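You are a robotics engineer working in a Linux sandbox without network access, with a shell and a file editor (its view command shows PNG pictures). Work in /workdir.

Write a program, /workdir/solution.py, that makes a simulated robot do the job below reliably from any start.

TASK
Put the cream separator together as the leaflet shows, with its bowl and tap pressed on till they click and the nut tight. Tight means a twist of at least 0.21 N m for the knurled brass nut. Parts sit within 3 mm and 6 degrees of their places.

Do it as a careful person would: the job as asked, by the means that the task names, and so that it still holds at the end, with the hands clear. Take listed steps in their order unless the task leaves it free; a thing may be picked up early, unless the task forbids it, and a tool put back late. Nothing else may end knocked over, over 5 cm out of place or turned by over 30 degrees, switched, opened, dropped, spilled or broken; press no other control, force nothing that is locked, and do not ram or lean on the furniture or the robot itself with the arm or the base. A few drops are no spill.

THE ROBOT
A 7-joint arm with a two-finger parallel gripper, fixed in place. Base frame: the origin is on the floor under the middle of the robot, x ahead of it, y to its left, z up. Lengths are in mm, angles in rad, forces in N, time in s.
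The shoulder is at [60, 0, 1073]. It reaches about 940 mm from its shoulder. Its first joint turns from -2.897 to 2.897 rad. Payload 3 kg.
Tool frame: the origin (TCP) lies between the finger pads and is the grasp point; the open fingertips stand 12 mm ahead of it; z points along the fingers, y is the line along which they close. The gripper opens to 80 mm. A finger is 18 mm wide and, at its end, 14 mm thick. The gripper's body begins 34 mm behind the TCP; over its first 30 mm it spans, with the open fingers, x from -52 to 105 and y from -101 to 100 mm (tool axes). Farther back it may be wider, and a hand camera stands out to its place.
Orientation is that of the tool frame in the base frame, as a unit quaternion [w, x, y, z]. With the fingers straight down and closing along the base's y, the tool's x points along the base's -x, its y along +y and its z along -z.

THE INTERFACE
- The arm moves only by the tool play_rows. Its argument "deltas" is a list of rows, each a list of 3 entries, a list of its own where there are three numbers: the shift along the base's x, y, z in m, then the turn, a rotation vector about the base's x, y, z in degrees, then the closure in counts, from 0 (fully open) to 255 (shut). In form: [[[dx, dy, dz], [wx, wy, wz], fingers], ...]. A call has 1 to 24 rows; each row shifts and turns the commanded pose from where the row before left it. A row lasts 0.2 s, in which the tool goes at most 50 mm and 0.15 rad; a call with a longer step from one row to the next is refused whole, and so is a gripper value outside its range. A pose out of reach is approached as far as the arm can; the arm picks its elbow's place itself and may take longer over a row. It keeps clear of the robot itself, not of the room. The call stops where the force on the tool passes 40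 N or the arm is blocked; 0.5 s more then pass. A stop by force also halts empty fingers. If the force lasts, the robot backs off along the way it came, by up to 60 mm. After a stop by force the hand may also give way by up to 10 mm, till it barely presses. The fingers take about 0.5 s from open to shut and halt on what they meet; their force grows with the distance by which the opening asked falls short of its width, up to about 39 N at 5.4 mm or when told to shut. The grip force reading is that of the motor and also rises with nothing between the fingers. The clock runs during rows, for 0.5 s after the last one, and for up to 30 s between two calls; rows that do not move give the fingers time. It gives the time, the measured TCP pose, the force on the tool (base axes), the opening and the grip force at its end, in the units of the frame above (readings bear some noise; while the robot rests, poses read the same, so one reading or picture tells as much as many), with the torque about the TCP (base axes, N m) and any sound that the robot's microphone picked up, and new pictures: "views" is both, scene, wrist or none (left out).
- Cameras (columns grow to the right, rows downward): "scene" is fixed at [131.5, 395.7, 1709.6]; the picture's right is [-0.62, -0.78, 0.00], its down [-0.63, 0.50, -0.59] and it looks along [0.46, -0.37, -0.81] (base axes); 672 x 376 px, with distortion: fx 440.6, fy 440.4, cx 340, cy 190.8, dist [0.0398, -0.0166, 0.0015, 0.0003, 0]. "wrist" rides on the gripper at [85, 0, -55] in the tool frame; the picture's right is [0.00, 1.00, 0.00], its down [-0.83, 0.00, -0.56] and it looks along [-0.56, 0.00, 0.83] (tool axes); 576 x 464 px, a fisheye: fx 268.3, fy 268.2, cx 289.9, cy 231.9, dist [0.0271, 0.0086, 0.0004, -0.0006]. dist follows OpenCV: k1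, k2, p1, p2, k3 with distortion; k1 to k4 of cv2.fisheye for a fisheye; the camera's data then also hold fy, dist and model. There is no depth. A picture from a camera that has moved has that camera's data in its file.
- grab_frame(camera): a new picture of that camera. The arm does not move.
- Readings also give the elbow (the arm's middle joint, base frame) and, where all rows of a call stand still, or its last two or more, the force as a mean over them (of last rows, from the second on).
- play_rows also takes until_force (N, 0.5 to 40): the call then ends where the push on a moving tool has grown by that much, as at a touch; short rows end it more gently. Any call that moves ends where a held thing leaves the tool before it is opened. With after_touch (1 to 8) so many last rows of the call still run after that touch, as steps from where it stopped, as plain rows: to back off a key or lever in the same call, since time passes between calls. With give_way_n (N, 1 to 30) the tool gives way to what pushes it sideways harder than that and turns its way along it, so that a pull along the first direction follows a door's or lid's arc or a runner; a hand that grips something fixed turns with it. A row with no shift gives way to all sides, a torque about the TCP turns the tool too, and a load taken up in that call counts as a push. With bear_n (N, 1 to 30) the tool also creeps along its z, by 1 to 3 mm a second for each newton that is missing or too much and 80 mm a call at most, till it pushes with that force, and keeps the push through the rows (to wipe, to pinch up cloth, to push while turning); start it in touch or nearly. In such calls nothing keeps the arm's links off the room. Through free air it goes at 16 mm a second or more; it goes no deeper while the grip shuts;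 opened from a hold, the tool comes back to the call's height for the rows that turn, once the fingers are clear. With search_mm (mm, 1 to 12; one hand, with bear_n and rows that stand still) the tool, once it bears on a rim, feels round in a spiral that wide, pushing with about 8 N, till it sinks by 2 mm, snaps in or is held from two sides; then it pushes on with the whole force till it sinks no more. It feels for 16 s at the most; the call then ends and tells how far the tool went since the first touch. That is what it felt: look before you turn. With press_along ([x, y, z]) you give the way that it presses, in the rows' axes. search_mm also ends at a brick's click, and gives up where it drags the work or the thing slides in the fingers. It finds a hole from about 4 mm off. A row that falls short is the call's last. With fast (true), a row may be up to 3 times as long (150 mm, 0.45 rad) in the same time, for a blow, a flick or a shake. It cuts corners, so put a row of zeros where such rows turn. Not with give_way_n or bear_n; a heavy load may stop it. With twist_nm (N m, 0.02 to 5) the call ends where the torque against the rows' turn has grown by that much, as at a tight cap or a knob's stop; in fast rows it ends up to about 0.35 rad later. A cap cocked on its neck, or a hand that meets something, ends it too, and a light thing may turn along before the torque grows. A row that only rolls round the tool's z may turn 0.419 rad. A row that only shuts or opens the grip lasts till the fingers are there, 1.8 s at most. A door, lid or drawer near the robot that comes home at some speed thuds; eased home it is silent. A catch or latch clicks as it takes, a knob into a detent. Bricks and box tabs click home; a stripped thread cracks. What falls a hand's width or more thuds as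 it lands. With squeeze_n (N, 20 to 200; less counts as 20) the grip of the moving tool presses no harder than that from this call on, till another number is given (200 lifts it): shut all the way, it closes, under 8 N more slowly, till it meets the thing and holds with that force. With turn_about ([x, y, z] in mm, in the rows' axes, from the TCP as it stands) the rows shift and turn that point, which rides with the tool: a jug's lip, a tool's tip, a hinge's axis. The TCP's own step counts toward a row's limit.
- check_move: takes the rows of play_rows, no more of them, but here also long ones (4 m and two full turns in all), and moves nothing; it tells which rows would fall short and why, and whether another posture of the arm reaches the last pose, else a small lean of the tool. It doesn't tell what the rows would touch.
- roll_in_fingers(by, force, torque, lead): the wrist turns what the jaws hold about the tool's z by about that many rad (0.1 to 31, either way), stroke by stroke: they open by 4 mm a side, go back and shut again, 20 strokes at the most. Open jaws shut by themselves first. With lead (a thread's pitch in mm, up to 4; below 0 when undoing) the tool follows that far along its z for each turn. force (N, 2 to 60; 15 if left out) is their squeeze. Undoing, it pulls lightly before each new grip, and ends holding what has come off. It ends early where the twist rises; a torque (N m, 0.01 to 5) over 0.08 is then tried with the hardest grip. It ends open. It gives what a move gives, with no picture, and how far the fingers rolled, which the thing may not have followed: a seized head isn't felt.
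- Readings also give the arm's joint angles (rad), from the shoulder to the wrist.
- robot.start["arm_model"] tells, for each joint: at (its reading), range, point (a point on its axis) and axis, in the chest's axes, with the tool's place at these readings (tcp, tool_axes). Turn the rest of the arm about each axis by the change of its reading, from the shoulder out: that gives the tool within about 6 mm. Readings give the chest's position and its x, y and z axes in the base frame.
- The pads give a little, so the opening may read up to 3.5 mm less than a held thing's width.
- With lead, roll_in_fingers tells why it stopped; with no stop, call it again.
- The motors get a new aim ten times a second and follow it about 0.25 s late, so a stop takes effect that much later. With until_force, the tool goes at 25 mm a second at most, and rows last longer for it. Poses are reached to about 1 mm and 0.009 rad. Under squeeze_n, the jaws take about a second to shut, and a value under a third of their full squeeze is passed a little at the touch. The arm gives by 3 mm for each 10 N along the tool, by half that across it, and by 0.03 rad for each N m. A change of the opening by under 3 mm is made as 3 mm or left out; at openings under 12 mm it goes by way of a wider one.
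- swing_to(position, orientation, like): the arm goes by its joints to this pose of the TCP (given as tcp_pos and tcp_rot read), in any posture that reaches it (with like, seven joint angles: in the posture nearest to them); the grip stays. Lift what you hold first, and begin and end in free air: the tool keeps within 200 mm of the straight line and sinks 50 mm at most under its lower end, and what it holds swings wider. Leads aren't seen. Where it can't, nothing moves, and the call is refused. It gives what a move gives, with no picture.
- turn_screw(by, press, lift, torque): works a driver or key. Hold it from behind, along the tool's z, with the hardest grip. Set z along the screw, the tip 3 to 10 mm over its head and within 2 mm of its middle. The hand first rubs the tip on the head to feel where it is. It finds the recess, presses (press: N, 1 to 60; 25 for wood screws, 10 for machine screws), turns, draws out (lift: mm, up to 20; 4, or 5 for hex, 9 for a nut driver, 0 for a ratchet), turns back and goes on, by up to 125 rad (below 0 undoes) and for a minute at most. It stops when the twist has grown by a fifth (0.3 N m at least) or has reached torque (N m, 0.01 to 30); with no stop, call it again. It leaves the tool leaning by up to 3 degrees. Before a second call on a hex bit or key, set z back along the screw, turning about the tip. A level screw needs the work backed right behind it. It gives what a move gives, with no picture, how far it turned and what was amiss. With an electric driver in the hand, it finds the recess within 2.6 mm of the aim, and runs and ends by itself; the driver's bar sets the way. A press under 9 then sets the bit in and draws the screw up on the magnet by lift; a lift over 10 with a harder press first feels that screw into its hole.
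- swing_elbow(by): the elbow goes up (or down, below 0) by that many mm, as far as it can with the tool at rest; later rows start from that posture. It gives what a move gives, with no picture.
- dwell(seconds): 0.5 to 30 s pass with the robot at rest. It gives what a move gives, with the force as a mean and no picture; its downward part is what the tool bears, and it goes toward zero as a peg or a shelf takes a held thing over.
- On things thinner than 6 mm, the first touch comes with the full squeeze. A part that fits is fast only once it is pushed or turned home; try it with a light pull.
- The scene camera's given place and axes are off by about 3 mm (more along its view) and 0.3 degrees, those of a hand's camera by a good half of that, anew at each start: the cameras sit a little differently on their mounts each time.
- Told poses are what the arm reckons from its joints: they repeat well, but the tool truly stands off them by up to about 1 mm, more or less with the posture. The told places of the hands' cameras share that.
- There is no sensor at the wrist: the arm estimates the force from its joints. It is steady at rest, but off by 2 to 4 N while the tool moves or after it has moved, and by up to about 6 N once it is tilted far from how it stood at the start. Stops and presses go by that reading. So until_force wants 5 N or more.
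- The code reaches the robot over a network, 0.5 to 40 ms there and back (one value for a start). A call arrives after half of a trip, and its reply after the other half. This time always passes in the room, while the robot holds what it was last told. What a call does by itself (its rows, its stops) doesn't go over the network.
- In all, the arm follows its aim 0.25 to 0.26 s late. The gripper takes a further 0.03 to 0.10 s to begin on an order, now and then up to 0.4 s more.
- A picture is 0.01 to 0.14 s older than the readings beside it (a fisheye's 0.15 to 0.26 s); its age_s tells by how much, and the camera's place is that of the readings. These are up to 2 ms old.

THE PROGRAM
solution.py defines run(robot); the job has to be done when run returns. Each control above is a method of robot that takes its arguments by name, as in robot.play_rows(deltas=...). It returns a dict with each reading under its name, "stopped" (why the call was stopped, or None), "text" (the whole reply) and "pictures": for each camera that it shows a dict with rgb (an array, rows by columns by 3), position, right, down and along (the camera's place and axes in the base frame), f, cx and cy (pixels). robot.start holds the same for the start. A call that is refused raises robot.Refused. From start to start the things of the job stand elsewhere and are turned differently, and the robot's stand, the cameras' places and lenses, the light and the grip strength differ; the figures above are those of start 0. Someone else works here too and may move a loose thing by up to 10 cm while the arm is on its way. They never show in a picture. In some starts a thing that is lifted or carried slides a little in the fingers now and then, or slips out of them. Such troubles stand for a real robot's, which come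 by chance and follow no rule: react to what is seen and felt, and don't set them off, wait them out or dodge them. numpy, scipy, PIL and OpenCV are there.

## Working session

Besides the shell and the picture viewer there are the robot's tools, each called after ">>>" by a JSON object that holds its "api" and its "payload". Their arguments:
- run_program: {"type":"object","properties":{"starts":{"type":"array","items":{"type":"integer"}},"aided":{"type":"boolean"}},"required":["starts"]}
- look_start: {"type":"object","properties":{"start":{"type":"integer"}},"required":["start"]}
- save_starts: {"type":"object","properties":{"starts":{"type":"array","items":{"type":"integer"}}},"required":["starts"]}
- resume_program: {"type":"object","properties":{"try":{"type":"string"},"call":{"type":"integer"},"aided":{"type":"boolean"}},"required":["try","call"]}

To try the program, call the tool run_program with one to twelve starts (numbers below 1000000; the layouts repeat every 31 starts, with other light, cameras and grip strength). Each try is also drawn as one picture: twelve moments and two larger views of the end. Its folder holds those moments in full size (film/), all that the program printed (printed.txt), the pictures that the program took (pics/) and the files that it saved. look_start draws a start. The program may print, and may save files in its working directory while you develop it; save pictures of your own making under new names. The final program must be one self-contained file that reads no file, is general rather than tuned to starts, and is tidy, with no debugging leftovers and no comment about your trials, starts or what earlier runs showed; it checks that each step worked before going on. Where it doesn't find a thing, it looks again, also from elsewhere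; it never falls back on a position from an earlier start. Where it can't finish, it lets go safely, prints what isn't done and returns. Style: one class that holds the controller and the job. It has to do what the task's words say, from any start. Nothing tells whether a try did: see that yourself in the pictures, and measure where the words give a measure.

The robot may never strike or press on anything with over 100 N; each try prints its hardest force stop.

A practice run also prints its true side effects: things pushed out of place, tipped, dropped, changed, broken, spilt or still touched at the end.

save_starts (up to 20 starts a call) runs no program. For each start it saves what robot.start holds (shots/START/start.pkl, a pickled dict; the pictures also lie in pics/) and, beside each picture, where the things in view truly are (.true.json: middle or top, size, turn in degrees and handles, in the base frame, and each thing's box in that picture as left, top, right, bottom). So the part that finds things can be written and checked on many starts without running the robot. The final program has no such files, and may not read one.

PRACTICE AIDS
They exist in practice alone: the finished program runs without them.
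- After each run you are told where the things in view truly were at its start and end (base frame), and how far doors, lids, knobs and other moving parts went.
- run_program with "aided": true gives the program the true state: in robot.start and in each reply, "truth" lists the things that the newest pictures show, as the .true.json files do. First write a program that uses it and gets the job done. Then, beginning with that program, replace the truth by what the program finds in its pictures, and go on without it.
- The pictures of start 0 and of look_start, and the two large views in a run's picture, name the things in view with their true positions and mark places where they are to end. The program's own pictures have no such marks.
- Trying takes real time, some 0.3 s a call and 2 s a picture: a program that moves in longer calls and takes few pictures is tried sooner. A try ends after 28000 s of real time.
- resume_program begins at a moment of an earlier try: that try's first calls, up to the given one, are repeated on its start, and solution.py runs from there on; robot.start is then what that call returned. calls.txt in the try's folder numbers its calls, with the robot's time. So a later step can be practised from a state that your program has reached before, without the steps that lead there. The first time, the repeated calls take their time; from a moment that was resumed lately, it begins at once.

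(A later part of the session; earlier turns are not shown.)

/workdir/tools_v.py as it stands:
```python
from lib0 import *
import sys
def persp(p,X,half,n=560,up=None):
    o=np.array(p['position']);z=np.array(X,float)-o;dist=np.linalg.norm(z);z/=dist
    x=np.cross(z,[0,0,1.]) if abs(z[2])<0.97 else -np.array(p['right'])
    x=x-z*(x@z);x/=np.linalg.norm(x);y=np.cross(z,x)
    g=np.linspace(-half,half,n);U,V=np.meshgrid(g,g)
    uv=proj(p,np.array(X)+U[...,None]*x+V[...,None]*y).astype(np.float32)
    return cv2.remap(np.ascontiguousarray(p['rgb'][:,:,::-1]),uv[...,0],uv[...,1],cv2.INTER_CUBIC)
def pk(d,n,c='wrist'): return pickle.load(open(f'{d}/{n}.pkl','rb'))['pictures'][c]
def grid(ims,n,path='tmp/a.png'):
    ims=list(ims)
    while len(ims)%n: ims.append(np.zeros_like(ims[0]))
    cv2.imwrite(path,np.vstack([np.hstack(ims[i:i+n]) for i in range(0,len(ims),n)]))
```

>>> {"api": "run_program", "payload": {"starts": [0,1,2,3,4,5,6,7,9,10,11,12]}}

```text
start 0: the program ran to its end; ended at 39 s after 29 calls; force stops 0; side effects: none; picture: runs/010_start0/film.png
truly, at the start (base frame, mm): white cone disc middle [529.0, 270.0, 779.0], turned -93.0 degrees; white cone disc middle [524.0, 178.0, 779.0], turned -93.0 degrees; white cone disc middle [519.0, 86.0, 779.0], turned -93.0 degrees; white cone disc middle [621.0, 265.0, 779.0], turned -93.0 degrees; white cone disc middle [616.0, 173.0, 779.0], turned -93.0 degrees; red top disc middle [611.0, 81.0, 784.0], turned -93.0 degrees; separator bowl hood middle [820.0, 1.0, 769.0], turned -107.0 degrees; blue skim milk spout middle [572.0, -280.0, 753.0], turned 91.0 degrees; yellow cream spout middle [572.0, -483.0, 753.0], turned -172.0 degrees; white float chamber middle [544.0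, -70.0, 763.0], turned -177.0 degrees; orange float middle [764.0, -274.0, 751.0], turned -140.0 degrees; separator milk tank middle [783.0, -482.0, 785.0], turned -73.0 degrees; separator bowl base middle [776.0, 150.0, 777.0], turned 27.0 degrees; knurled brass nut middle [787.0, 288.0, 746.0], turned -103.0 degrees; black milk tap middle [785.0, 359.0, 794.0], turned -115.0 degrees
truly, at the end (base frame, mm): white cone disc middle [529.0, 270.0, 779.0], turned -93.0 degrees; white cone disc middle [524.0, 178.0, 779.0], turned -93.0 degrees; white cone disc middle [519.0, 86.0, 779.0], turned -93.0 degrees; white cone disc middle [621.0, 265.0, 779.0], turned -93.0 degrees; white cone disc middle [616.0, 173.0, 779.0], turned -93.0 degrees; red top disc middle [611.0, 81.0, 784.0], turned -93.0 degrees; separator bowl hood middle [820.0, 1.0, 769.0], turned -107.0 degrees; blue skim milk spout middle [572.0, -280.0, 753.0], turned 91.0 degrees; yellow cream spout middle [572.0, -483.0, 753.0], turned -172.0 degrees; white float chamber middle [544.0, -70.0, 763.0], turned -177.0 degrees; orange float middle [764.0, -274.0, 751.0], turned -140.0 degrees; separator milk tank middle [783.0, -482.0, 785.0], turned -73.0 degrees; separator bowl base middle [776.0, 150.0, 777.0], turned 27.0 degrees; knurled brass nut middle [787.0, 288.0, 746.0], turned -103.0 degrees; black milk tap middle [785.0, 359.0, 794.0], turned -115.0 degrees; cream separator crank middle [842.0, -100.0, 777.0], turned to 0.0 degrees (shut 0.0, open 360.0)
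truly, parts that move: cream separator crank turns from 0 (shut) to 360 (open) degrees: 0 at the start, 0 to 0 on the way, 0 at the end

start 1: the program ran to its end; ended at 41 s after 29 calls; force stops 0; side effects: none; picture: runs/010_start1/film.png
truly, at the start (base frame, mm): white cone disc middle [274.0, 435.0, 779.0], turned -36.0 degrees; white cone disc middle [348.0, 381.0, 779.0], turned -36.0 degrees; white cone disc middle [423.0, 326.0, 779.0], turned -36.0 degrees; white cone disc middle [329.0, 509.0, 779.0], turned -36.0 degrees; white cone disc middle [403.0, 455.0, 779.0], turned -36.0 degrees; red top disc middle [477.0, 401.0, 784.0], turned -36.0 degrees; separator bowl hood middle [642.0, 480.0, 769.0], turned -48.0 degrees; blue skim milk spout middle [649.0, 100.0, 753.0], turned 159.0 degrees; yellow cream spout middle [819.0, -68.0, 753.0], turned 46.0 degrees; white float chamber middle [495.0, 209.0, 763.0], turned -50.0 degrees; orange float middle [736.0, 439.0, 751.0], turned 1.0 degrees; separator milk tank middle [964.0, 83.0, 785.0], turned -34.0 degrees; separator bowl base middle [228.0, 585.0, 777.0], turned 35.0 degrees; knurled brass nut middle [556.0, 668.0, 746.0], turned 158.0 degrees; black milk tap middle [453.0, 585.0, 794.0], turned -20.0 degrees; disc holder middle [376.0, 418.0, 768.0], turned -36.0 degrees
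truly, at the end (base frame, mm): white cone disc middle [274.0, 435.0, 779.0], turned -36.0 degrees; white cone disc middle [348.0, 381.0, 779.0], turned -36.0 degrees; white cone disc middle [423.0, 326.0, 779.0], turned -36.0 degrees; white cone disc middle [329.0, 509.0, 779.0], turned -36.0 degrees; white cone disc middle [403.0, 455.0, 779.0], turned -36.0 degrees; red top disc middle [477.0, 401.0, 784.0], turned -36.0 degrees; separator bowl hood middle [642.0, 480.0, 769.0], turned -48.0 degrees; blue skim milk spout middle [649.0, 100.0, 753.0], turned 159.0 degrees; yellow cream spout middle [819.0, -68.0, 753.0], turned 46.0 degrees; white float chamber middle [495.0, 209.0, 763.0], turned -50.0 degrees; orange float middle [736.0, 439.0, 751.0], turned 1.0 degrees; separator milk tank middle [964.0, 83.0, 785.0], turned -34.0 degrees; separator bowl base middle [228.0, 585.0, 777.0], turned 35.0 degrees; knurled brass nut middle [556.0, 668.0, 746.0], turned 158.0 degrees; black milk tap middle [453.0, 585.0, 794.0], turned -20.0 degrees; cream separator crank middle [737.0, 384.0, 777.0], turned to 0.0 degrees (shut 0.0, open 360.0)
truly, parts that move: cream separator crank turns from 0 (shut) to 360 (open) degrees: 0 at the start, 0 to 0 on the way, 0 at the end

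start 2: the program ran to its end; ended at 38 s after 29 calls; force stops 0; side effects: none; picture: runs/010_start2/film.png
truly, at the start (base frame, mm): white cone disc middle [165.0, 458.0, 779.0], turned -55.0 degrees; white cone disc middle [218.0, 383.0, 779.0], turned -55.0 degrees; white cone disc middle [272.0, 308.0, 779.0], turned -55.0 degrees; white cone disc middle [240.0, 511.0, 779.0], turned -55.0 degrees; white cone disc middle [293.0, 436.0, 779.0], turned -55.0 degrees; red top disc middle [347.0, 361.0, 784.0], turned -55.0 degrees; separator bowl hood middle [564.0, 456.0, 769.0], turned 120.0 degrees; blue skim milk spout middle [551.0, 78.0, 753.0], turned 135.0 degrees; yellow cream spout middle [650.0, -65.0, 753.0], turned -135.0 degrees; white float chamber middle [405.0, 190.0, 763.0], turned 109.0 degrees; orange float middle [705.0, 321.0, 751.0], turned 117.0 degrees; separator milk tank middle [822.0, 35.0, 785.0], turned 130.0 degrees; separator bowl base middle [494.0, 615.0, 777.0], turned -154.0 degrees; knurled brass nut middle [446.0, 347.0, 746.0], turned 153.0 degrees; black milk tap middle [285.0, 634.0, 794.0], turned -72.0 degrees; disc holder middle [256.0, 410.0, 768.0], turned -55.0 degrees
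truly, at the end (base frame, mm): white cone disc middle [165.0, 458.0, 779.0], turned -55.0 degrees; white cone disc middle [218.0, 383.0, 779.0], turned -55.0 degrees; white cone disc middle [272.0, 308.0, 779.0], turned -55.0 degrees; white cone disc middle [240.0, 511.0, 779.0], turned -55.0 degrees; white cone disc middle [293.0, 436.0, 779.0], turned -55.0 degrees; red top disc middle [347.0, 361.0, 784.0], turned -55.0 degrees; separator bowl hood middle [564.0, 456.0, 769.0], turned 120.0 degrees; blue skim milk spout middle [551.0, 78.0, 753.0], turned 135.0 degrees; yellow cream spout middle [650.0, -65.0, 753.0], turned -135.0 degrees; white float chamber middle [405.0, 190.0, 763.0], turned 109.0 degrees; orange float middle [705.0, 321.0, 751.0], turned 117.0 degrees; separator milk tank middle [822.0, 35.0, 785.0], turned 130.0 degrees; separator bowl base middle [494.0, 615.0, 777.0], turned -154.0 degrees; knurled brass nut middle [446.0, 347.0, 746.0], turned 153.0 degrees; black milk tap middle [285.0, 634.0, 794.0], turned -72.0 degrees; cream separator crank middle [631.0, 348.0, 777.0], turned to 0.0 degrees (shut 0.0, open 360.0)
truly, parts that move: cream separator crank turns from 0 (shut) to 360 (open) degrees: 0 at the start, 0 to 0 on the way, 0 at the end

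start 3: the program ran to its end; ended at 39 s after 29 calls; force stops 0; side effects: none; picture: runs/010_start3/film.png
truly, at the start (base frame, mm): white cone disc middle [191.0, 429.0, 779.0], turned -32.0 degrees; white cone disc middle [270.0, 380.0, 779.0], turned -32.0 degrees; white cone disc middle [348.0, 332.0, 779.0], turned -32.0 degrees; white cone disc middle [240.0, 507.0, 779.0], turned -32.0 degrees; white cone disc middle [318.0, 458.0, 779.0], turned -32.0 degrees; red top disc middle [396.0, 410.0, 784.0], turned -32.0 degrees; separator bowl hood middle [425.0, 541.0, 769.0], turned -41.0 degrees; blue skim milk spout middle [560.0, 42.0, 753.0], turned 137.0 degrees; yellow cream spout middle [695.0, -90.0, 753.0], turned -137.0 degrees; white float chamber middle [421.0, 155.0, 763.0], turned 115.0 degrees; orange float middle [741.0, 149.0, 751.0], turned 163.0 degrees; separator milk tank middle [845.0, 11.0, 785.0], turned -45.0 degrees; separator bowl base middle [627.0, 406.0, 777.0], turned -36.0 degrees; knurled brass nut middle [247.0, 682.0, 746.0], turned -139.0 degrees; black milk tap middle [438.0, 651.0, 794.0], turned -29.0 degrees; disc holder middle [294.0, 419.0, 768.0], turned -32.0 degrees
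truly, at the end (base frame, mm): white cone disc middle [191.0, 429.0, 779.0], turned -32.0 degrees; white cone disc middle [270.0, 380.0, 779.0], turned -32.0 degrees; white cone disc middle [348.0, 332.0, 779.0], turned -32.0 degrees; white cone disc middle [240.0, 507.0, 779.0], turned -32.0 degrees; white cone disc middle [318.0, 458.0, 779.0], turned -32.0 degrees; red top disc middle [396.0, 410.0, 784.0], turned -32.0 degrees; separator bowl hood middle [425.0, 541.0, 769.0], turned -41.0 degrees; blue skim milk spout middle [560.0, 42.0, 753.0], turned 137.0 degrees; yellow cream spout middle [695.0, -90.0, 753.0], turned -137.0 degrees; white float chamber middle [421.0, 155.0, 763.0], turned 115.0 degrees; orange float middle [741.0, 149.0, 751.0], turned 163.0 degrees; separator milk tank middle [845.0, 11.0, 785.0], turned -45.0 degrees; separator bowl base middle [627.0, 406.0, 777.0], turned -36.0 degrees; knurled brass nut middle [247.0, 682.0, 746.0], turned -139.0 degrees; black milk tap middle [438.0, 651.0, 794.0], turned -29.0 degrees; cream separator crank middle [631.0, 348.0, 777.0], turned to 0.0 degrees (shut 0.0, open 360.0)
truly, parts that move: cream separator crank turns from 0 (shut) to 360 (open) degrees: 0 at the start, 0 to 0 on the way, 0 at the end

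start 4: the program ran to its end; ended at 37 s after 29 calls; force stops 0; side effects: none; picture: runs/010_start4/film.png
truly, at the start (base frame, mm): white cone disc middle [188.0, 433.0, 779.0], turned -44.0 degrees; white cone disc middle [254.0, 369.0, 779.0], turned -44.0 degrees; white cone disc middle [320.0, 305.0, 779.0], turned -44.0 degrees; white cone disc middle [252.0, 499.0, 779.0], turned -44.0 degrees; white cone disc middle [318.0, 435.0, 779.0], turned -44.0 degrees; red top disc middle [384.0, 371.0, 784.0], turned -44.0 degrees; separator bowl hood middle [545.0, 483.0, 769.0], turned 94.0 degrees; blue skim milk spout middle [604.0, 59.0, 753.0], turned 131.0 degrees; yellow cream spout middle [756.0, -110.0, 753.0], turned 93.0 degrees; white float chamber middle [441.0, 239.0, 763.0], turned -150.0 degrees; orange float middle [764.0, 124.0, 751.0], turned 38.0 degrees; separator milk tank middle [939.0, 44.0, 785.0], turned -129.0 degrees; separator bowl base middle [512.0, 643.0, 777.0], turned -40.0 degrees; knurled brass nut middle [373.0, 536.0, 746.0], turned 90.0 degrees; black milk tap middle [459.0, 540.0, 794.0], turned -44.0 degrees; disc holder middle [286.0, 402.0, 768.0], turned -44.0 degrees
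truly, at the end (base frame, mm): white cone disc middle [188.0, 433.0, 779.0], turned -44.0 degrees; white cone disc middle [254.0, 369.0, 779.0], turned -44.0 degrees; white cone disc middle [320.0, 305.0, 779.0], turned -44.0 degrees; white cone disc middle [252.0, 499.0, 779.0], turned -44.0 degrees; white cone disc middle [318.0, 435.0, 779.0], turned -44.0 degrees; red top disc middle [384.0, 371.0, 784.0], turned -44.0 degrees; separator bowl hood middle [545.0, 483.0, 769.0], turned 94.0 degrees; blue skim milk spout middle [604.0, 59.0, 753.0], turned 131.0 degrees; yellow cream spout middle [756.0, -110.0, 753.0], turned 93.0 degrees; white float chamber middle [441.0, 239.0, 763.0], turned -150.0 degrees; orange float middle [764.0, 124.0, 751.0], turned 38.0 degrees; separator milk tank middle [939.0, 44.0, 785.0], turned -129.0 degrees; separator bowl base middle [512.0, 643.0, 777.0], turned -40.0 degrees; knurled brass nut middle [373.0, 536.0, 746.0], turned 90.0 degrees; black milk tap middle [459.0, 540.0, 794.0], turned -44.0 degrees; cream separator crank middle [702.0, 348.0, 777.0], turned to 0.0 degrees (shut 0.0, open 360.0)
truly, parts that move: cream separator crank turns from 0 (shut) to 360 (open) degrees: 0 at the start, 0 to 0 on the way, 0 at the end

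start 5: the program ran to its end; ended at 40 s after 29 calls; force stops 0; side effects: none; picture: runs/010_start5/film.png
truly, at the start (base frame, mm): white cone disc middle [54.0, 587.0, 779.0], turned -31.0 degrees; white cone disc middle [133.0, 540.0, 779.0], turned -31.0 degrees; white cone disc middle [212.0, 493.0, 779.0], turned -31.0 degrees; white cone disc middle [100.0, 666.0, 779.0], turned -31.0 degrees; white cone disc middle [180.0, 619.0, 779.0], turned -31.0 degrees; red top disc middle [259.0, 572.0, 784.0], turned -31.0 degrees; separator bowl hood middle [622.0, 454.0, 769.0], turned 135.0 degrees; blue skim milk spout middle [422.0, 193.0, 753.0], turned 8.0 degrees; yellow cream spout middle [666.0, 32.0, 753.0], turned -149.0 degrees; white float chamber middle [253.0, 337.0, 763.0], turned 118.0 degrees; orange float middle [610.0, 327.0, 751.0], turned -120.0 degrees; separator milk tank middle [774.0, 214.0, 785.0], turned -51.0 degrees; separator bowl base middle [165.0, 829.0, 777.0], turned -70.0 degrees; knurled brass nut middle [508.0, 552.0, 746.0], turned 148.0 degrees; black milk tap middle [337.0, 665.0, 794.0], turned -13.0 degrees; disc holder middle [156.0, 580.0, 768.0], turned -31.0 degrees
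truly, at the end (base frame, mm): white cone disc middle [54.0, 587.0, 779.0], turned -31.0 degrees; white cone disc middle [133.0, 540.0, 779.0], turned -31.0 degrees; white cone disc middle [212.0, 493.0, 779.0], turned -31.0 degrees; white cone disc middle [100.0, 666.0, 779.0], turned -31.0 degrees; white cone disc middle [180.0, 619.0, 779.0], turned -31.0 degrees; red top disc middle [259.0, 572.0, 784.0], turned -31.0 degrees; separator bowl hood middle [622.0, 454.0, 769.0], turned 135.0 degrees; blue skim milk spout middle [422.0, 193.0, 753.0], turned 8.0 degrees; yellow cream spout middle [666.0, 32.0, 753.0], turned -149.0 degrees; white float chamber middle [253.0, 337.0, 763.0], turned 118.0 degrees; orange float middle [610.0, 327.0, 751.0], turned -120.0 degrees; separator milk tank middle [774.0, 214.0, 785.0], turned -51.0 degrees; separator bowl base middle [165.0, 829.0, 777.0], turned -70.0 degrees; knurled brass nut middle [508.0, 552.0, 746.0], turned 148.0 degrees; black milk tap middle [337.0, 665.0, 794.0], turned -13.0 degrees; cream separator crank middle [560.0, 489.0, 777.0], turned to 0.0 degrees (shut 0.0, open 360.0)
truly, parts that move: cream separator crank turns from 0 (shut) to 360 (open) degrees: 0 at the start, 0 to 0 on the way, 0 at the end

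start 6: the program ran to its end; ended at 41 s after 29 calls; force stops 0; side effects: none; picture: runs/010_start6/film.png
truly, at the start (base frame, mm): white cone disc middle [327.0, 566.0, 779.0], turned -88.0 degrees; white cone disc middle [330.0, 474.0, 779.0], turned -88.0 degrees; white cone disc middle [334.0, 382.0, 779.0], turned -88.0 degrees; white cone disc middle [419.0, 569.0, 779.0], turned -88.0 degrees; white cone disc middle [422.0, 477.0, 779.0], turned -88.0 degrees; red top disc middle [426.0, 385.0, 784.0], turned -88.0 degrees; separator bowl hood middle [700.0, 444.0, 769.0], turned -172.0 degrees; blue skim milk spout middle [395.0, 20.0, 753.0], turned -124.0 degrees; yellow cream spout middle [402.0, -210.0, 753.0], turned -174.0 degrees; white float chamber middle [389.0, 236.0, 763.0], turned 113.0 degrees; orange float middle [604.0, 292.0, 751.0], turned 137.0 degrees; separator milk tank middle [595.0, -245.0, 785.0], turned 2.0 degrees; separator bowl base middle [522.0, 448.0, 777.0], turned -89.0 degrees; knurled brass nut middle [599.0, 385.0, 746.0], turned -44.0 degrees; black milk tap middle [575.0, 571.0, 794.0], turned -100.0 degrees; disc holder middle [376.0, 476.0, 768.0], turned -88.0 degrees
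truly, at the end (base frame, mm): white cone disc middle [327.0, 566.0, 779.0], turned -88.0 degrees; white cone disc middle [330.0, 474.0, 779.0], turned -88.0 degrees; white cone disc middle [334.0, 382.0, 779.0], turned -88.0 degrees; white cone disc middle [419.0, 569.0, 779.0], turned -88.0 degrees; white cone disc middle [422.0, 477.0, 779.0], turned -88.0 degrees; red top disc middle [426.0, 385.0, 784.0], turned -88.0 degrees; separator bowl hood middle [700.0, 444.0, 769.0], turned -172.0 degrees; blue skim milk spout middle [395.0, 20.0, 753.0], turned -124.0 degrees; yellow cream spout middle [402.0, -210.0, 753.0], turned -174.0 degrees; white float chamber middle [389.0, 236.0, 763.0], turned 113.0 degrees; orange float middle [604.0, 292.0, 751.0], turned 137.0 degrees; separator milk tank middle [595.0, -245.0, 785.0], turned 2.0 degrees; separator bowl base middle [522.0, 448.0, 777.0], turned -89.0 degrees; knurled brass nut middle [599.0, 385.0, 746.0], turned -44.0 degrees; black milk tap middle [575.0, 571.0, 794.0], turned -100.0 degrees; cream separator crank middle [642.0, 150.0, 777.0], turned to 0.0 degrees (shut 0.0, open 360.0)
truly, parts that move: cream separator crank turns from 0 (shut) to 360 (open) degrees: 0 at the start, 0 to 0 on the way, 0 at the end

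start 7: the program ran to its end; ended at 41 s after 29 calls; force stops 0; side effects: none; picture: runs/010_start7/film.png
truly, at the start (base frame, mm): white cone disc middle [148.0, 591.0, 779.0], turned -42.0 degrees; white cone disc middle [217.0, 530.0, 779.0], turned -42.0 degrees; white cone disc middle [285.0, 469.0, 779.0], turned -42.0 degrees; white cone disc middle [209.0, 660.0, 779.0], turned -42.0 degrees; white cone disc middle [278.0, 598.0, 779.0], turned -42.0 degrees; red top disc middle [346.0, 537.0, 784.0], turned -42.0 degrees; separator bowl hood middle [528.0, 581.0, 769.0], turned 74.0 degrees; blue skim milk spout middle [566.0, 242.0, 753.0], turned 129.0 degrees; yellow cream spout middle [752.0, 58.0, 753.0], turned -125.0 degrees; white float chamber middle [401.0, 402.0, 763.0], turned 60.0 degrees; orange float middle [713.0, 405.0, 751.0], turned 71.0 degrees; separator milk tank middle [837.0, 242.0, 785.0], turned -44.0 degrees; separator bowl base middle [540.0, 755.0, 777.0], turned 56.0 degrees; knurled brass nut middle [390.0, 657.0, 746.0], turned 29.0 degrees; black milk tap middle [432.0, 707.0, 794.0], turned -31.0 degrees
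truly, at the end (base frame, mm): white cone disc middle [148.0, 591.0, 779.0], turned -42.0 degrees; white cone disc middle [217.0, 530.0, 779.0], turned -42.0 degrees; white cone disc middle [285.0, 469.0, 779.0], turned -42.0 degrees; white cone disc middle [209.0, 660.0, 779.0], turned -42.0 degrees; white cone disc middle [278.0, 598.0, 779.0], turned -42.0 degrees; red top disc middle [346.0, 537.0, 784.0], turned -42.0 degrees; separator bowl hood middle [528.0, 581.0, 769.0], turned 74.0 degrees; blue skim milk spout middle [566.0, 242.0, 753.0], turned 129.0 degrees; yellow cream spout middle [752.0, 58.0, 753.0], turned -125.0 degrees; white float chamber middle [401.0, 402.0, 763.0], turned 60.0 degrees; orange float middle [713.0, 405.0, 751.0], turned 71.0 degrees; separator milk tank middle [837.0, 242.0, 785.0], turned -44.0 degrees; separator bowl base middle [540.0, 755.0, 777.0], turned 56.0 degrees; knurled brass nut middle [390.0, 657.0, 746.0], turned 29.0 degrees; black milk tap middle [432.0, 707.0, 794.0], turned -31.0 degrees; cream separator crank middle [666.0, 525.0, 777.0], turned to 0.0 degrees (shut 0.0, open 360.0)
truly, parts that move: cream separator crank turns from 0 (shut) to 360 (open) degrees: 0 at the start, 0 to 0 on the way, 0 at the end

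start 9: the program ran to its end; ended at 37 s after 29 calls; force stops 0; side effects: none; picture: runs/010_start9/film.png
truly, at the start (base frame, mm): white cone disc middle [-18.0, 669.0, 779.0], turned -48.0 degrees; white cone disc middle [43.0, 600.0, 779.0], turned -48.0 degrees; white cone disc middle [105.0, 532.0, 779.0], turned -48.0 degrees; white cone disc middle [51.0, 730.0, 779.0], turned -48.0 degrees; white cone disc middle [112.0, 661.0, 779.0], turned -48.0 degrees; red top disc middle [173.0, 593.0, 784.0], turned -48.0 degrees; separator bowl hood middle [290.0, 537.0, 769.0], turned -6.0 degrees; blue skim milk spout middle [452.0, 264.0, 753.0], turned 134.0 degrees; yellow cream spout middle [557.0, 82.0, 753.0], turned -110.0 degrees; white float chamber middle [227.0, 354.0, 763.0], turned -103.0 degrees; orange float middle [578.0, 510.0, 751.0], turned -108.0 degrees; separator milk tank middle [707.0, 245.0, 785.0], turned -47.0 degrees; separator bowl base middle [385.0, 709.0, 777.0], turned -49.0 degrees; knurled brass nut middle [166.0, 837.0, 746.0], turned 134.0 degrees; black milk tap middle [229.0, 724.0, 794.0], turned -65.0 degrees; disc holder middle [78.0, 631.0, 768.0], turned -48.0 degrees
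truly, at the end (base frame, mm): white cone disc middle [-18.0, 669.0, 779.0], turned -48.0 degrees; white cone disc middle [43.0, 600.0, 779.0], turned -48.0 degrees; white cone disc middle [105.0, 532.0, 779.0], turned -48.0 degrees; white cone disc middle [51.0, 730.0, 779.0], turned -48.0 degrees; white cone disc middle [112.0, 661.0, 779.0], turned -48.0 degrees; red top disc middle [173.0, 593.0, 784.0], turned -48.0 degrees; separator bowl hood middle [290.0, 537.0, 769.0], turned -6.0 degrees; blue skim milk spout middle [452.0, 264.0, 753.0], turned 134.0 degrees; yellow cream spout middle [557.0, 82.0, 753.0], turned -110.0 degrees; white float chamber middle [227.0, 354.0, 763.0], turned -103.0 degrees; orange float middle [578.0, 510.0, 751.0], turned -108.0 degrees; separator milk tank middle [707.0, 245.0, 785.0], turned -47.0 degrees; separator bowl base middle [385.0, 709.0, 777.0], turned -49.0 degrees; knurled brass nut middle [166.0, 837.0, 746.0], turned 134.0 degrees; black milk tap middle [229.0, 724.0, 794.0], turned -65.0 degrees; cream separator crank middle [489.0, 560.0, 777.0], turned to 0.0 degrees (shut 0.0, open 360.0)
truly, parts that move: cream separator crank turns from 0 (shut) to 360 (open) degrees: 0 at the start, 0 to 0 on the way, 0 at the end

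start 10: the program ran to its end; ended at 40 s after 29 calls; force stops 0; side effects: none; picture: runs/010_start10/film.png
truly, at the start (base frame, mm): white cone disc middle [248.0, 458.0, 779.0], turned -64.0 degrees; white cone disc middle [289.0, 375.0, 779.0], turned -64.0 degrees; white cone disc middle [329.0, 292.0, 779.0], turned -64.0 degrees; white cone disc middle [331.0, 498.0, 779.0], turned -64.0 degrees; white cone disc middle [371.0, 416.0, 779.0], turned -64.0 degrees; red top disc middle [412.0, 333.0, 784.0], turned -64.0 degrees; separator bowl hood middle [759.0, 332.0, 769.0], turned -110.0 degrees; blue skim milk spout middle [645.0, 80.0, 753.0], turned 108.0 degrees; yellow cream spout middle [782.0, -91.0, 753.0], turned -137.0 degrees; white float chamber middle [461.0, 181.0, 763.0], turned -121.0 degrees; orange float middle [793.0, 222.0, 751.0], turned -146.0 degrees; separator milk tank middle [936.0, 42.0, 785.0], turned -54.0 degrees; separator bowl base middle [552.0, 498.0, 777.0], turned -7.0 degrees; knurled brass nut middle [433.0, 687.0, 746.0], turned 40.0 degrees; black milk tap middle [384.0, 597.0, 794.0], turned -46.0 degrees; disc holder middle [330.0, 395.0, 768.0], turned -64.0 degrees
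truly, at the end (base frame, mm): white cone disc middle [248.0, 458.0, 779.0], turned -64.0 degrees; white cone disc middle [289.0, 375.0, 779.0], turned -64.0 degrees; white cone disc middle [329.0, 292.0, 779.0], turned -64.0 degrees; white cone disc middle [331.0, 498.0, 779.0], turned -64.0 degrees; white cone disc middle [371.0, 416.0, 779.0], turned -64.0 degrees; red top disc middle [412.0, 333.0, 784.0], turned -64.0 degrees; separator bowl hood middle [759.0, 332.0, 769.0], turned -110.0 degrees; blue skim milk spout middle [645.0, 80.0, 753.0], turned 108.0 degrees; yellow cream spout middle [782.0, -91.0, 753.0], turned -137.0 degrees; white float chamber middle [461.0, 181.0, 763.0], turned -121.0 degrees; orange float middle [793.0, 222.0, 751.0], turned -146.0 degrees; separator milk tank middle [936.0, 42.0, 785.0], turned -54.0 degrees; separator bowl base middle [552.0, 498.0, 777.0], turned -7.0 degrees; knurled brass nut middle [433.0, 687.0, 746.0], turned 40.0 degrees; black milk tap middle [384.0, 597.0, 794.0], turned -46.0 degrees; cream separator crank middle [702.0, 348.0, 777.0], turned to 0.0 degrees (shut 0.0, open 360.0)
truly, parts that move: cream separator crank turns from 0 (shut) to 360 (open) degrees: 0 at the start, 0 to 0 on the way, 0 at the end

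start 11: the program ran to its end; ended at 39 s after 29 calls; force stops 0; side effects: none; picture: runs/010_start11/film.png
truly, at the start (base frame, mm): white cone disc middle [233.0, 550.0, 779.0], turned -44.0 degrees; white cone disc middle [299.0, 486.0, 779.0], turned -44.0 degrees; white cone disc middle [365.0, 422.0, 779.0], turned -44.0 degrees; white cone disc middle [297.0, 616.0, 779.0], turned -44.0 degrees; white cone disc middle [363.0, 552.0, 779.0], turned -44.0 degrees; red top disc middle [429.0, 488.0, 784.0], turned -44.0 degrees; separator bowl hood middle [532.0, 567.0, 769.0], turned 38.0 degrees; blue skim milk spout middle [621.0, 204.0, 753.0], turned 130.0 degrees; yellow cream spout middle [752.0, 59.0, 753.0], turned -148.0 degrees; white float chamber middle [475.0, 307.0, 763.0], turned -29.0 degrees; orange float middle [812.0, 367.0, 751.0], turned 140.0 degrees; separator milk tank middle [947.0, 184.0, 785.0], turned -46.0 degrees; separator bowl base middle [429.0, 641.0, 777.0], turned -5.0 degrees; knurled brass nut middle [329.0, 751.0, 746.0], turned -11.0 degrees; black milk tap middle [471.0, 783.0, 794.0], turned -12.0 degrees; disc holder middle [331.0, 519.0, 768.0], turned -44.0 degrees
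truly, at the end (base frame, mm): white cone disc middle [233.0, 550.0, 779.0], turned -44.0 degrees; white cone disc middle [299.0, 486.0, 779.0], turned -44.0 degrees; white cone disc middle [365.0, 422.0, 779.0], turned -44.0 degrees; white cone disc middle [297.0, 616.0, 779.0], turned -44.0 degrees; white cone disc middle [363.0, 552.0, 779.0], turned -44.0 degrees; red top disc middle [429.0, 488.0, 784.0], turned -44.0 degrees; separator bowl hood middle [532.0, 567.0, 769.0], turned 38.0 degrees; blue skim milk spout middle [621.0, 204.0, 753.0], turned 130.0 degrees; yellow cream spout middle [752.0, 59.0, 753.0], turned -148.0 degrees; white float chamber middle [475.0, 307.0, 763.0], turned -29.0 degrees; orange float middle [812.0, 367.0, 751.0], turned 140.0 degrees; separator milk tank middle [947.0, 184.0, 785.0], turned -46.0 degrees; separator bowl base middle [429.0, 641.0, 777.0], turned -5.0 degrees; knurled brass nut middle [329.0, 751.0, 746.0], turned -11.0 degrees; black milk tap middle [471.0, 783.0, 794.0], turned -12.0 degrees; cream separator crank middle [701.0, 490.0, 777.0], turned to 0.0 degrees (shut 0.0, open 360.0)
truly, parts that move: cream separator crank turns from 0 (shut) to 360 (open) degrees: 0 at the start, 0 to 0 on the way, 0 at the end

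start 12: the program ran to its end; ended at 41 s after 29 calls; force stops 0; side effects: none; picture: runs/010_start12/film.png
truly, at the start (base frame, mm): white cone disc middle [5.0, 619.0, 779.0], turned -50.0 degrees; white cone disc middle [64.0, 548.0, 779.0], turned -50.0 degrees; white cone disc middle [122.0, 478.0, 779.0], turned -50.0 degrees; white cone disc middle [76.0, 678.0, 779.0], turned -50.0 degrees; white cone disc middle [135.0, 607.0, 779.0], turned -50.0 degrees; red top disc middle [193.0, 536.0, 784.0], turned -50.0 degrees; separator bowl hood middle [253.0, 655.0, 769.0], turned -148.0 degrees; blue skim milk spout middle [447.0, 301.0, 753.0], turned 111.0 degrees; yellow cream spout middle [554.0, 87.0, 753.0], turned -144.0 degrees; white float chamber middle [275.0, 415.0, 763.0], turned 130.0 degrees; orange float middle [562.0, 453.0, 751.0], turned 34.0 degrees; separator milk tank middle [715.0, 218.0, 785.0], turned -124.0 degrees; separator bowl base middle [343.0, 740.0, 777.0], turned 48.0 degrees; knurled brass nut middle [-81.0, 664.0, 746.0], turned -46.0 degrees; black milk tap middle [177.0, 820.0, 794.0], turned -42.0 degrees; disc holder middle [99.0, 578.0, 768.0], turned -50.0 degrees
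truly, at the end (base frame, mm): white cone disc middle [5.0, 619.0, 779.0], turned -50.0 degrees; white cone disc middle [64.0, 548.0, 779.0], turned -50.0 degrees; white cone disc middle [122.0, 478.0, 779.0], turned -50.0 degrees; white cone disc middle [76.0, 678.0, 779.0], turned -50.0 degrees; white cone disc middle [135.0, 607.0, 779.0], turned -50.0 degrees; red top disc middle [193.0, 536.0, 784.0], turned -50.0 degrees; separator bowl hood middle [253.0, 655.0, 769.0], turned -148.0 degrees; blue skim milk spout middle [447.0, 301.0, 753.0], turned 111.0 degrees; yellow cream spout middle [554.0, 87.0, 753.0], turned -144.0 degrees; white float chamber middle [275.0, 415.0, 763.0], turned 130.0 degrees; orange float middle [562.0, 453.0, 751.0], turned 34.0 degrees; separator milk tank middle [715.0, 218.0, 785.0], turned -124.0 degrees; separator bowl base middle [343.0, 740.0, 777.0], turned 48.0 degrees; knurled brass nut middle [-81.0, 664.0, 746.0], turned -46.0 degrees; black milk tap middle [177.0, 820.0, 794.0], turned -42.0 degrees; cream separator crank middle [489.0, 560.0, 777.0], turned to 0.0 degrees (shut 0.0, open 360.0)
truly, parts that move: cream separator crank turns from 0 (shut) to 360 (open) degrees: 0 at the start, 0 to 0 on the way, 0 at the end
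```

```bash
cd /workdir; ls runs
```

```text
002_start1
004_start19
005_start8
006_start8
007_start8
008_start8
009_start8
010_start0
010_start1
010_start10
010_start11
010_start12
010_start2
010_start3
010_start4
010_start5
010_start6
010_start7
010_start9
```

```bash
cd /workdir; cat runs/010_start0/log.txt | cut -c1-420 | head -3; python - <<'E'
from tools_v import *
grid([pk('runs/010_start%d'%s,n)['rgb'][:,:,::-1] for s in (0,5) for n in ('sur_0','sur_1','sur_2','cal_0','cal_3','leaf_0')],3)
E
```

```text
swing [-0.15 -0.07  0.    2.13 -0.    1.08 -0.  ] | time_s: 2.3; tcp_pos: [579.9, -77.3, 1079.9]; tcp_rot: [0.001, 0.076, 0.997, -0.002]; contact_force: [0.4, -1.0, -2.4]; ft_torque: [0.17, -0.02, 0.16]; gripper_width: 80.0; grip_force: 0.0; joint angles: [-0.129, -0.072, -0.017, 2.131, -0.005, 1.08, 0.007]
go [ 579.9  -77.3 1079.9] | time_s: 3.0; tcp_pos: [579.6, -77.7, 1080.2]; tcp_rot: [0.001, 0.075, 0.997, -0.002]; contact_force: [1.0, -1.3, -1.7]; mean force: [0.95, -1.2, -1.52]; ft_torque: [0.25, 0.04, 0.12]; gripper_width: 80.0; grip_force: 0.1; joint angles: [-0.129, -0.073, -0.017, 2.133, -0.005, 1.08, 0.007]
go [ 500.2  191.3 1060. ] | time_s: 5.7; tcp_pos: [499.9, 190.2, 1060.1]; tcp_rot: [0.001, -0.205, 0.979, 0.001]; contact_force: [0.4, -1.0, -0.5]; ft_torque: [-0.01, 0.01, 0.16]; gripper_width: 80.0; grip_force: 0.2; joint angles: [0.154, -0.197, 0.244, 2.316, 0.058, 1.018, -0.051]
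```

View /workdir/tmp/a.png

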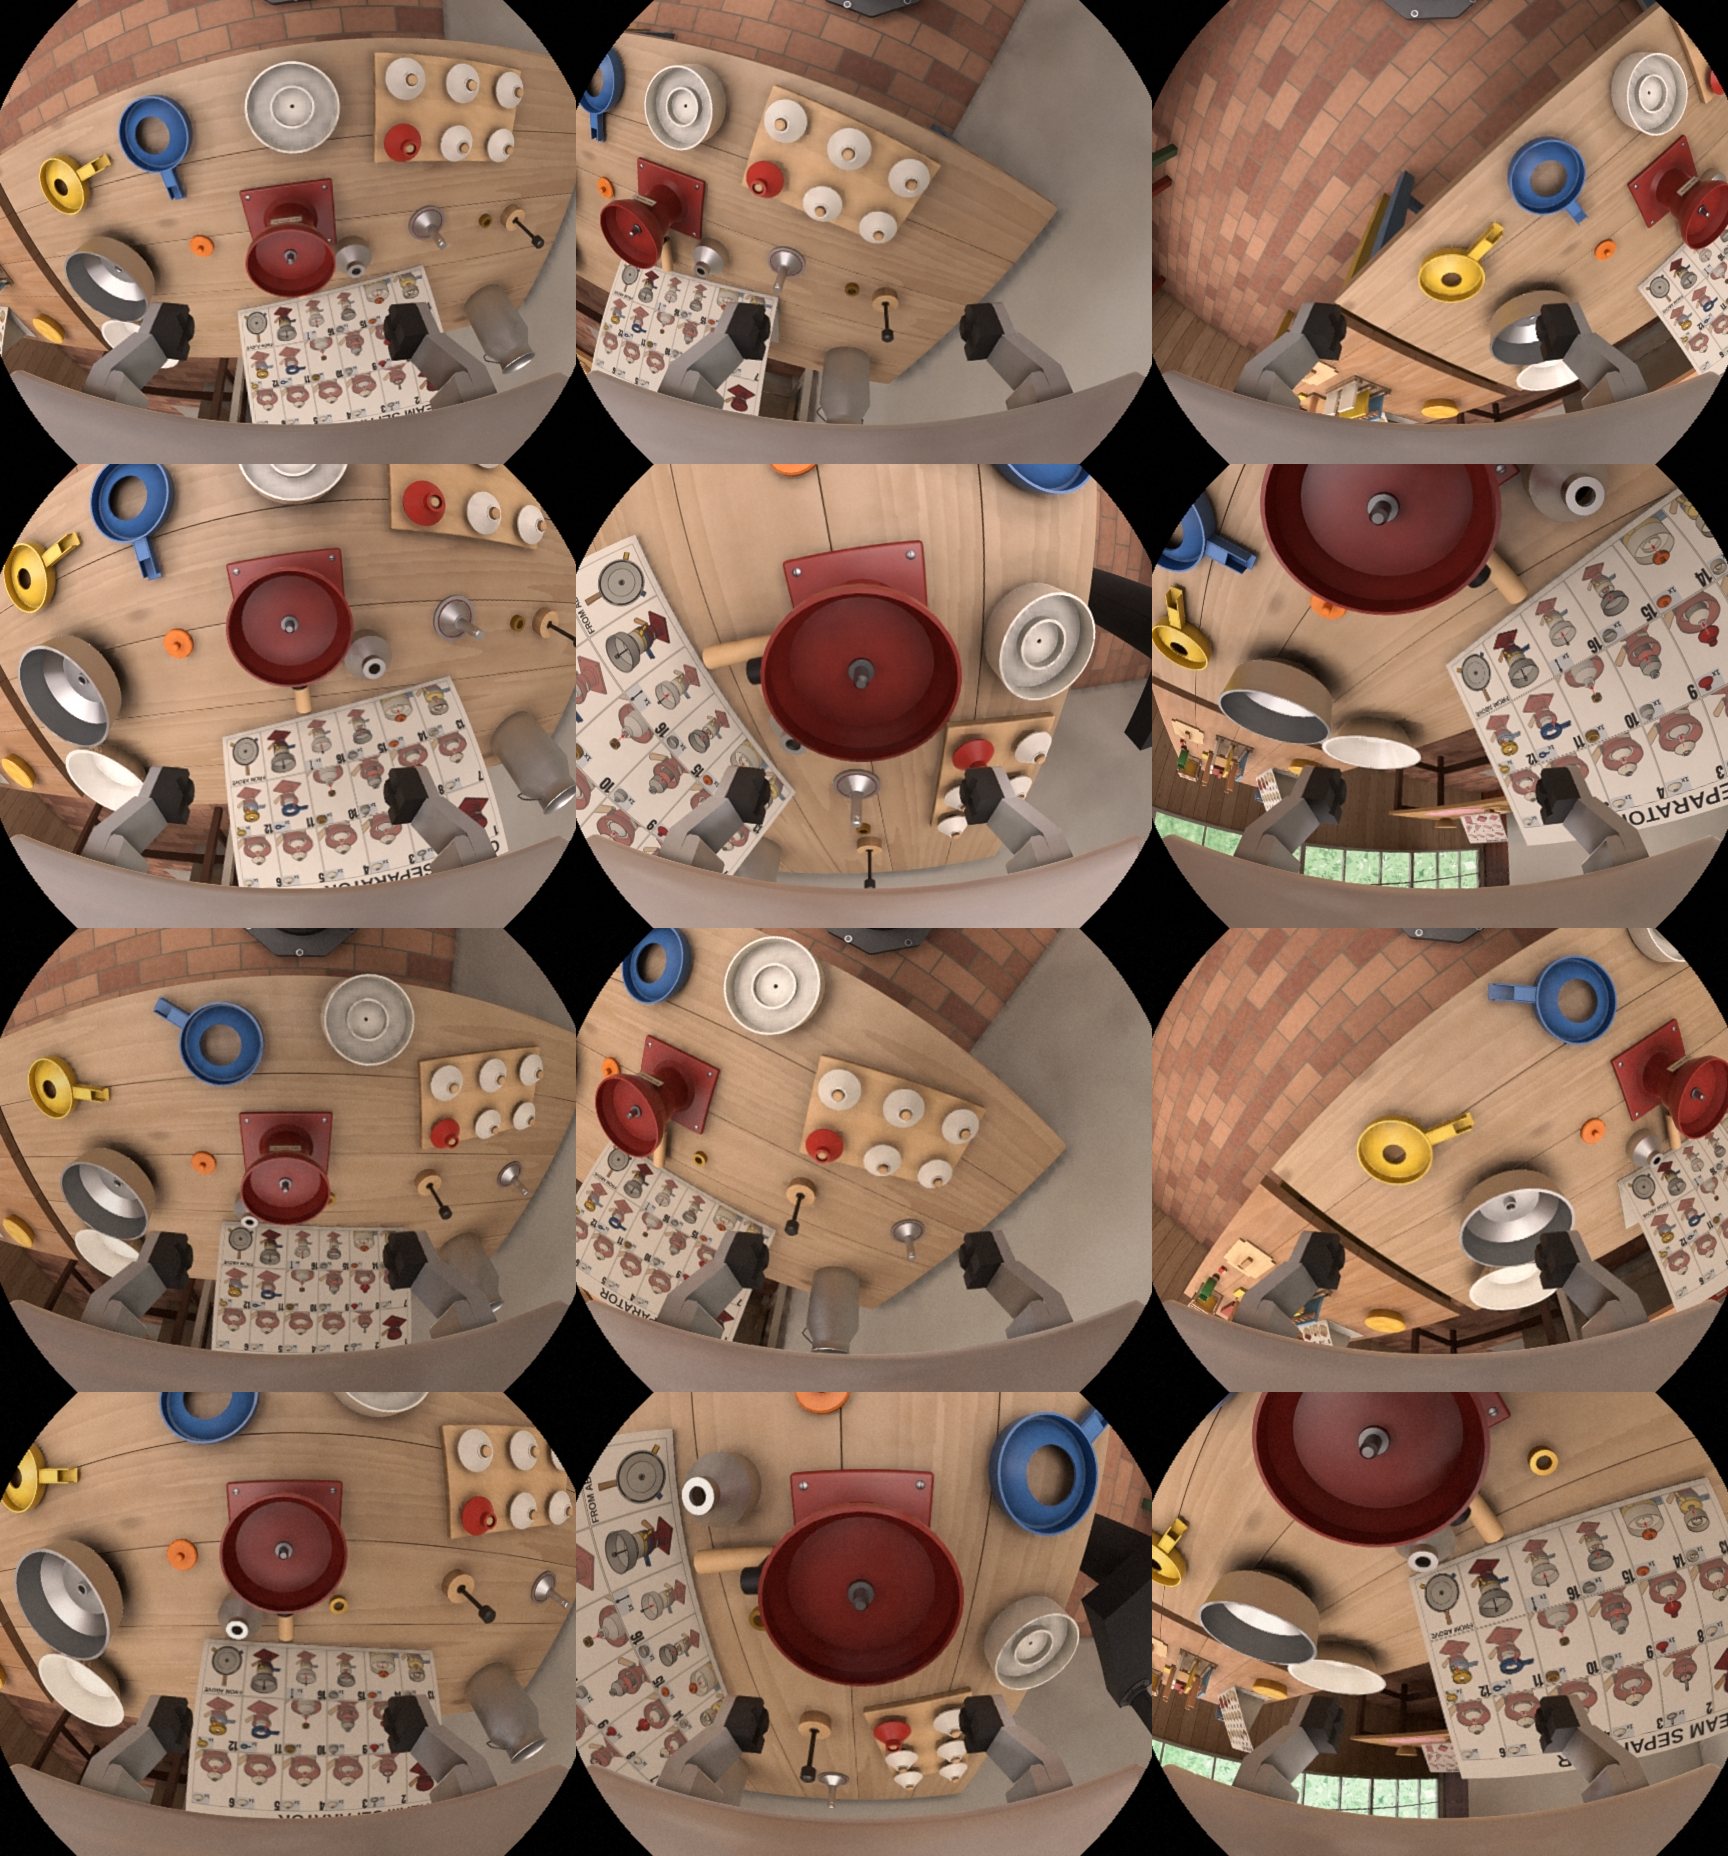

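```bash
cd /workdir; python - <<'E'
from tools_v import *
ims=[]
for s in (0,1,2,3,4,5,6,7,9,10,11,12):
    p=pk('runs/010_start%d'%s,'leaf_0');im=p['rgb'][150:330,250:470,::-1][::-1,::-1]
    im=cv2.resize(im,None,fx=2,fy=2,interpolation=cv2.INTER_CUBIC);im=(255*(im/255.)**.7).astype(np.uint8);cv2.putText(im,str(s),(5,20),0,0.7,(0,255,255),2);ims.append(im)
grid(ims,4)
E
```

```text
(no output)
```

View /workdir/tmp/a.png

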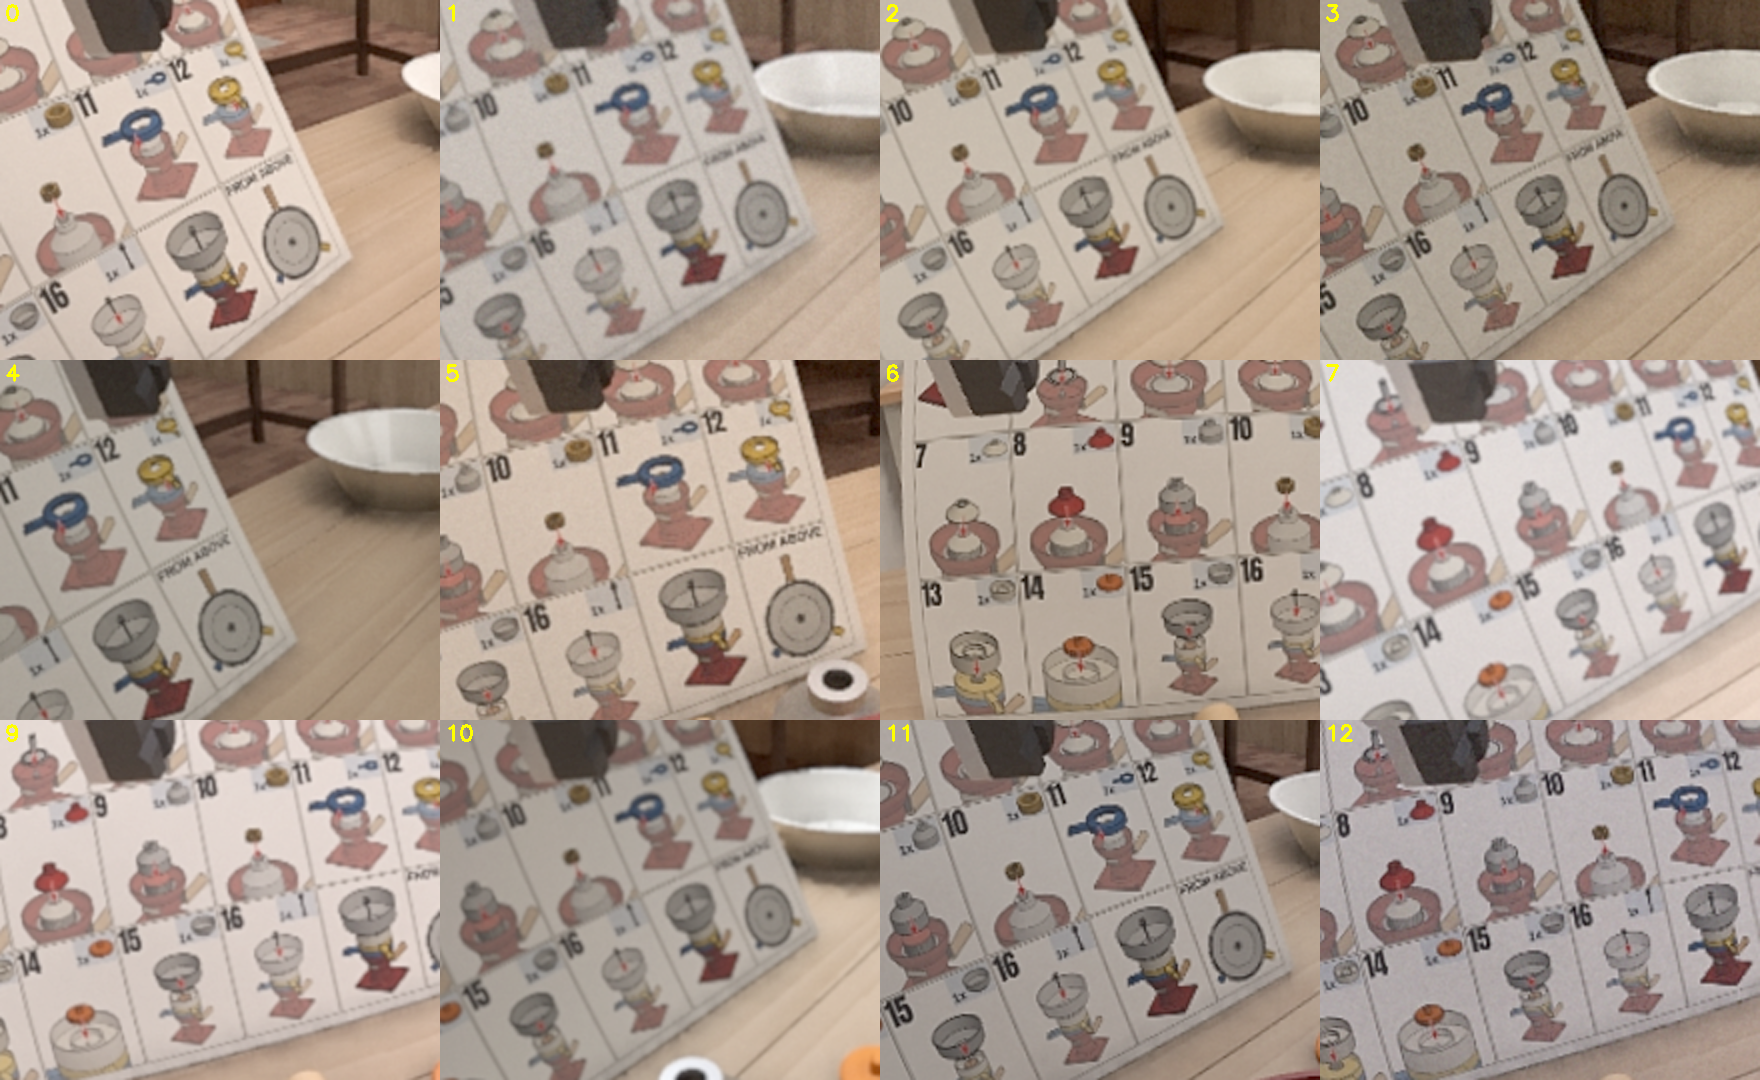

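```bash
cd /workdir; sed -n '/^def run/,$p' runs/009_start8/solution.py | cut -c1-260; cut -c1-110 runs/009_start8/calls.txt | sed -n '140,230p' | awk 'NR%4==0'; cat lg.py
```

```text
def run(robot):
    a=Arm(robot)
    def Y(yaw): return np.array([-np.sin(np.radians(yaw)),np.cos(np.radians(yaw))])
    def pinch(name,c,r,y0,z0,op,y1,z1,zc,touch=True):
        p=np.array(c)-r*Y(y0)
        a.g=int(255*(1-op/80)); a.turn([*p,zc],a.y,y0); a.fine([*p,z0+16],n=1)
        if touch: a.dz(-20,step=4,until_force=5,tag='touch'); a.dz(1)
        else: a.dz(-16)
        a.grip(0); a.dz(30); a.go(a.p); a.shot(name+'_g')
        a.go([*p,zc]); q=S-r*Y(y1); a.turn([*q,zc],y0,y1); a.y=y1
        a.fine([*q,z1+15],n=1); a.shot(name+'_h'); a.shot(name+'_hs','scene')
        a.dz(-24,step=3,until_force=6,tag='touch'); a.shot(name+'_t'); a.grip(op); a.dz(60); a.go(a.p); a.shot(name+'_r')
    a.y=0
    a.go([450,300,1000])
    pinch('blue',(545.8,256.5),58.5,28,770,14,170,892,940)
    pinch('yellow',(636.5,-7.1),58.5,39,770,14,190,913,970)
    pinch('cham',(346.8,350.8),0,24,774,66,45,939,980)
    pinch('float',(695.2,403.1),0,45,762,30,45,949,1000)
    pinch('tank',(751.5,167.7),95.3,-76,817,24,-45,1022,1070,False)
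    a.go([300,500,1180],down(45),g=100); a.go([210.4,731.3,960]); a.fine([210.4,731.3,838],n=1); a.grip(0); a.dz(60); a.go(a.p); a.shot('tap_g')
    a.go([260,600,1170]); a.go([*S,1170]); a.fine([*S,1085],n=1); a.shot('tap_h')
    a.dz(-40,step=3,until_force=6,tag='touch'); a.shot('tap_t')
    for i in range(6):
        r=a.dz(-2,step=1,tag='press')
        if 'snap' in r['text']: break
    a.go(a.last['tcp_pos']); a.grip(50); a.dz(60); a.go(a.p); a.shot('end')
143 145.1 s grab_frame
import sys,re
for l in open(sys.argv[1]):
    if len(sys.argv)>2 and not re.search(sys.argv[2],l): continue
    l=re.sub(r'joint angles: \[[^\]]*\];? ?|time_s: |tcp_pos: |contact_|gripper_|ft_|tcp_rot: \[[^\]]*\]; |mean force: \[[^\]]*\]; ','',l.strip())
    print(l[:420])
```

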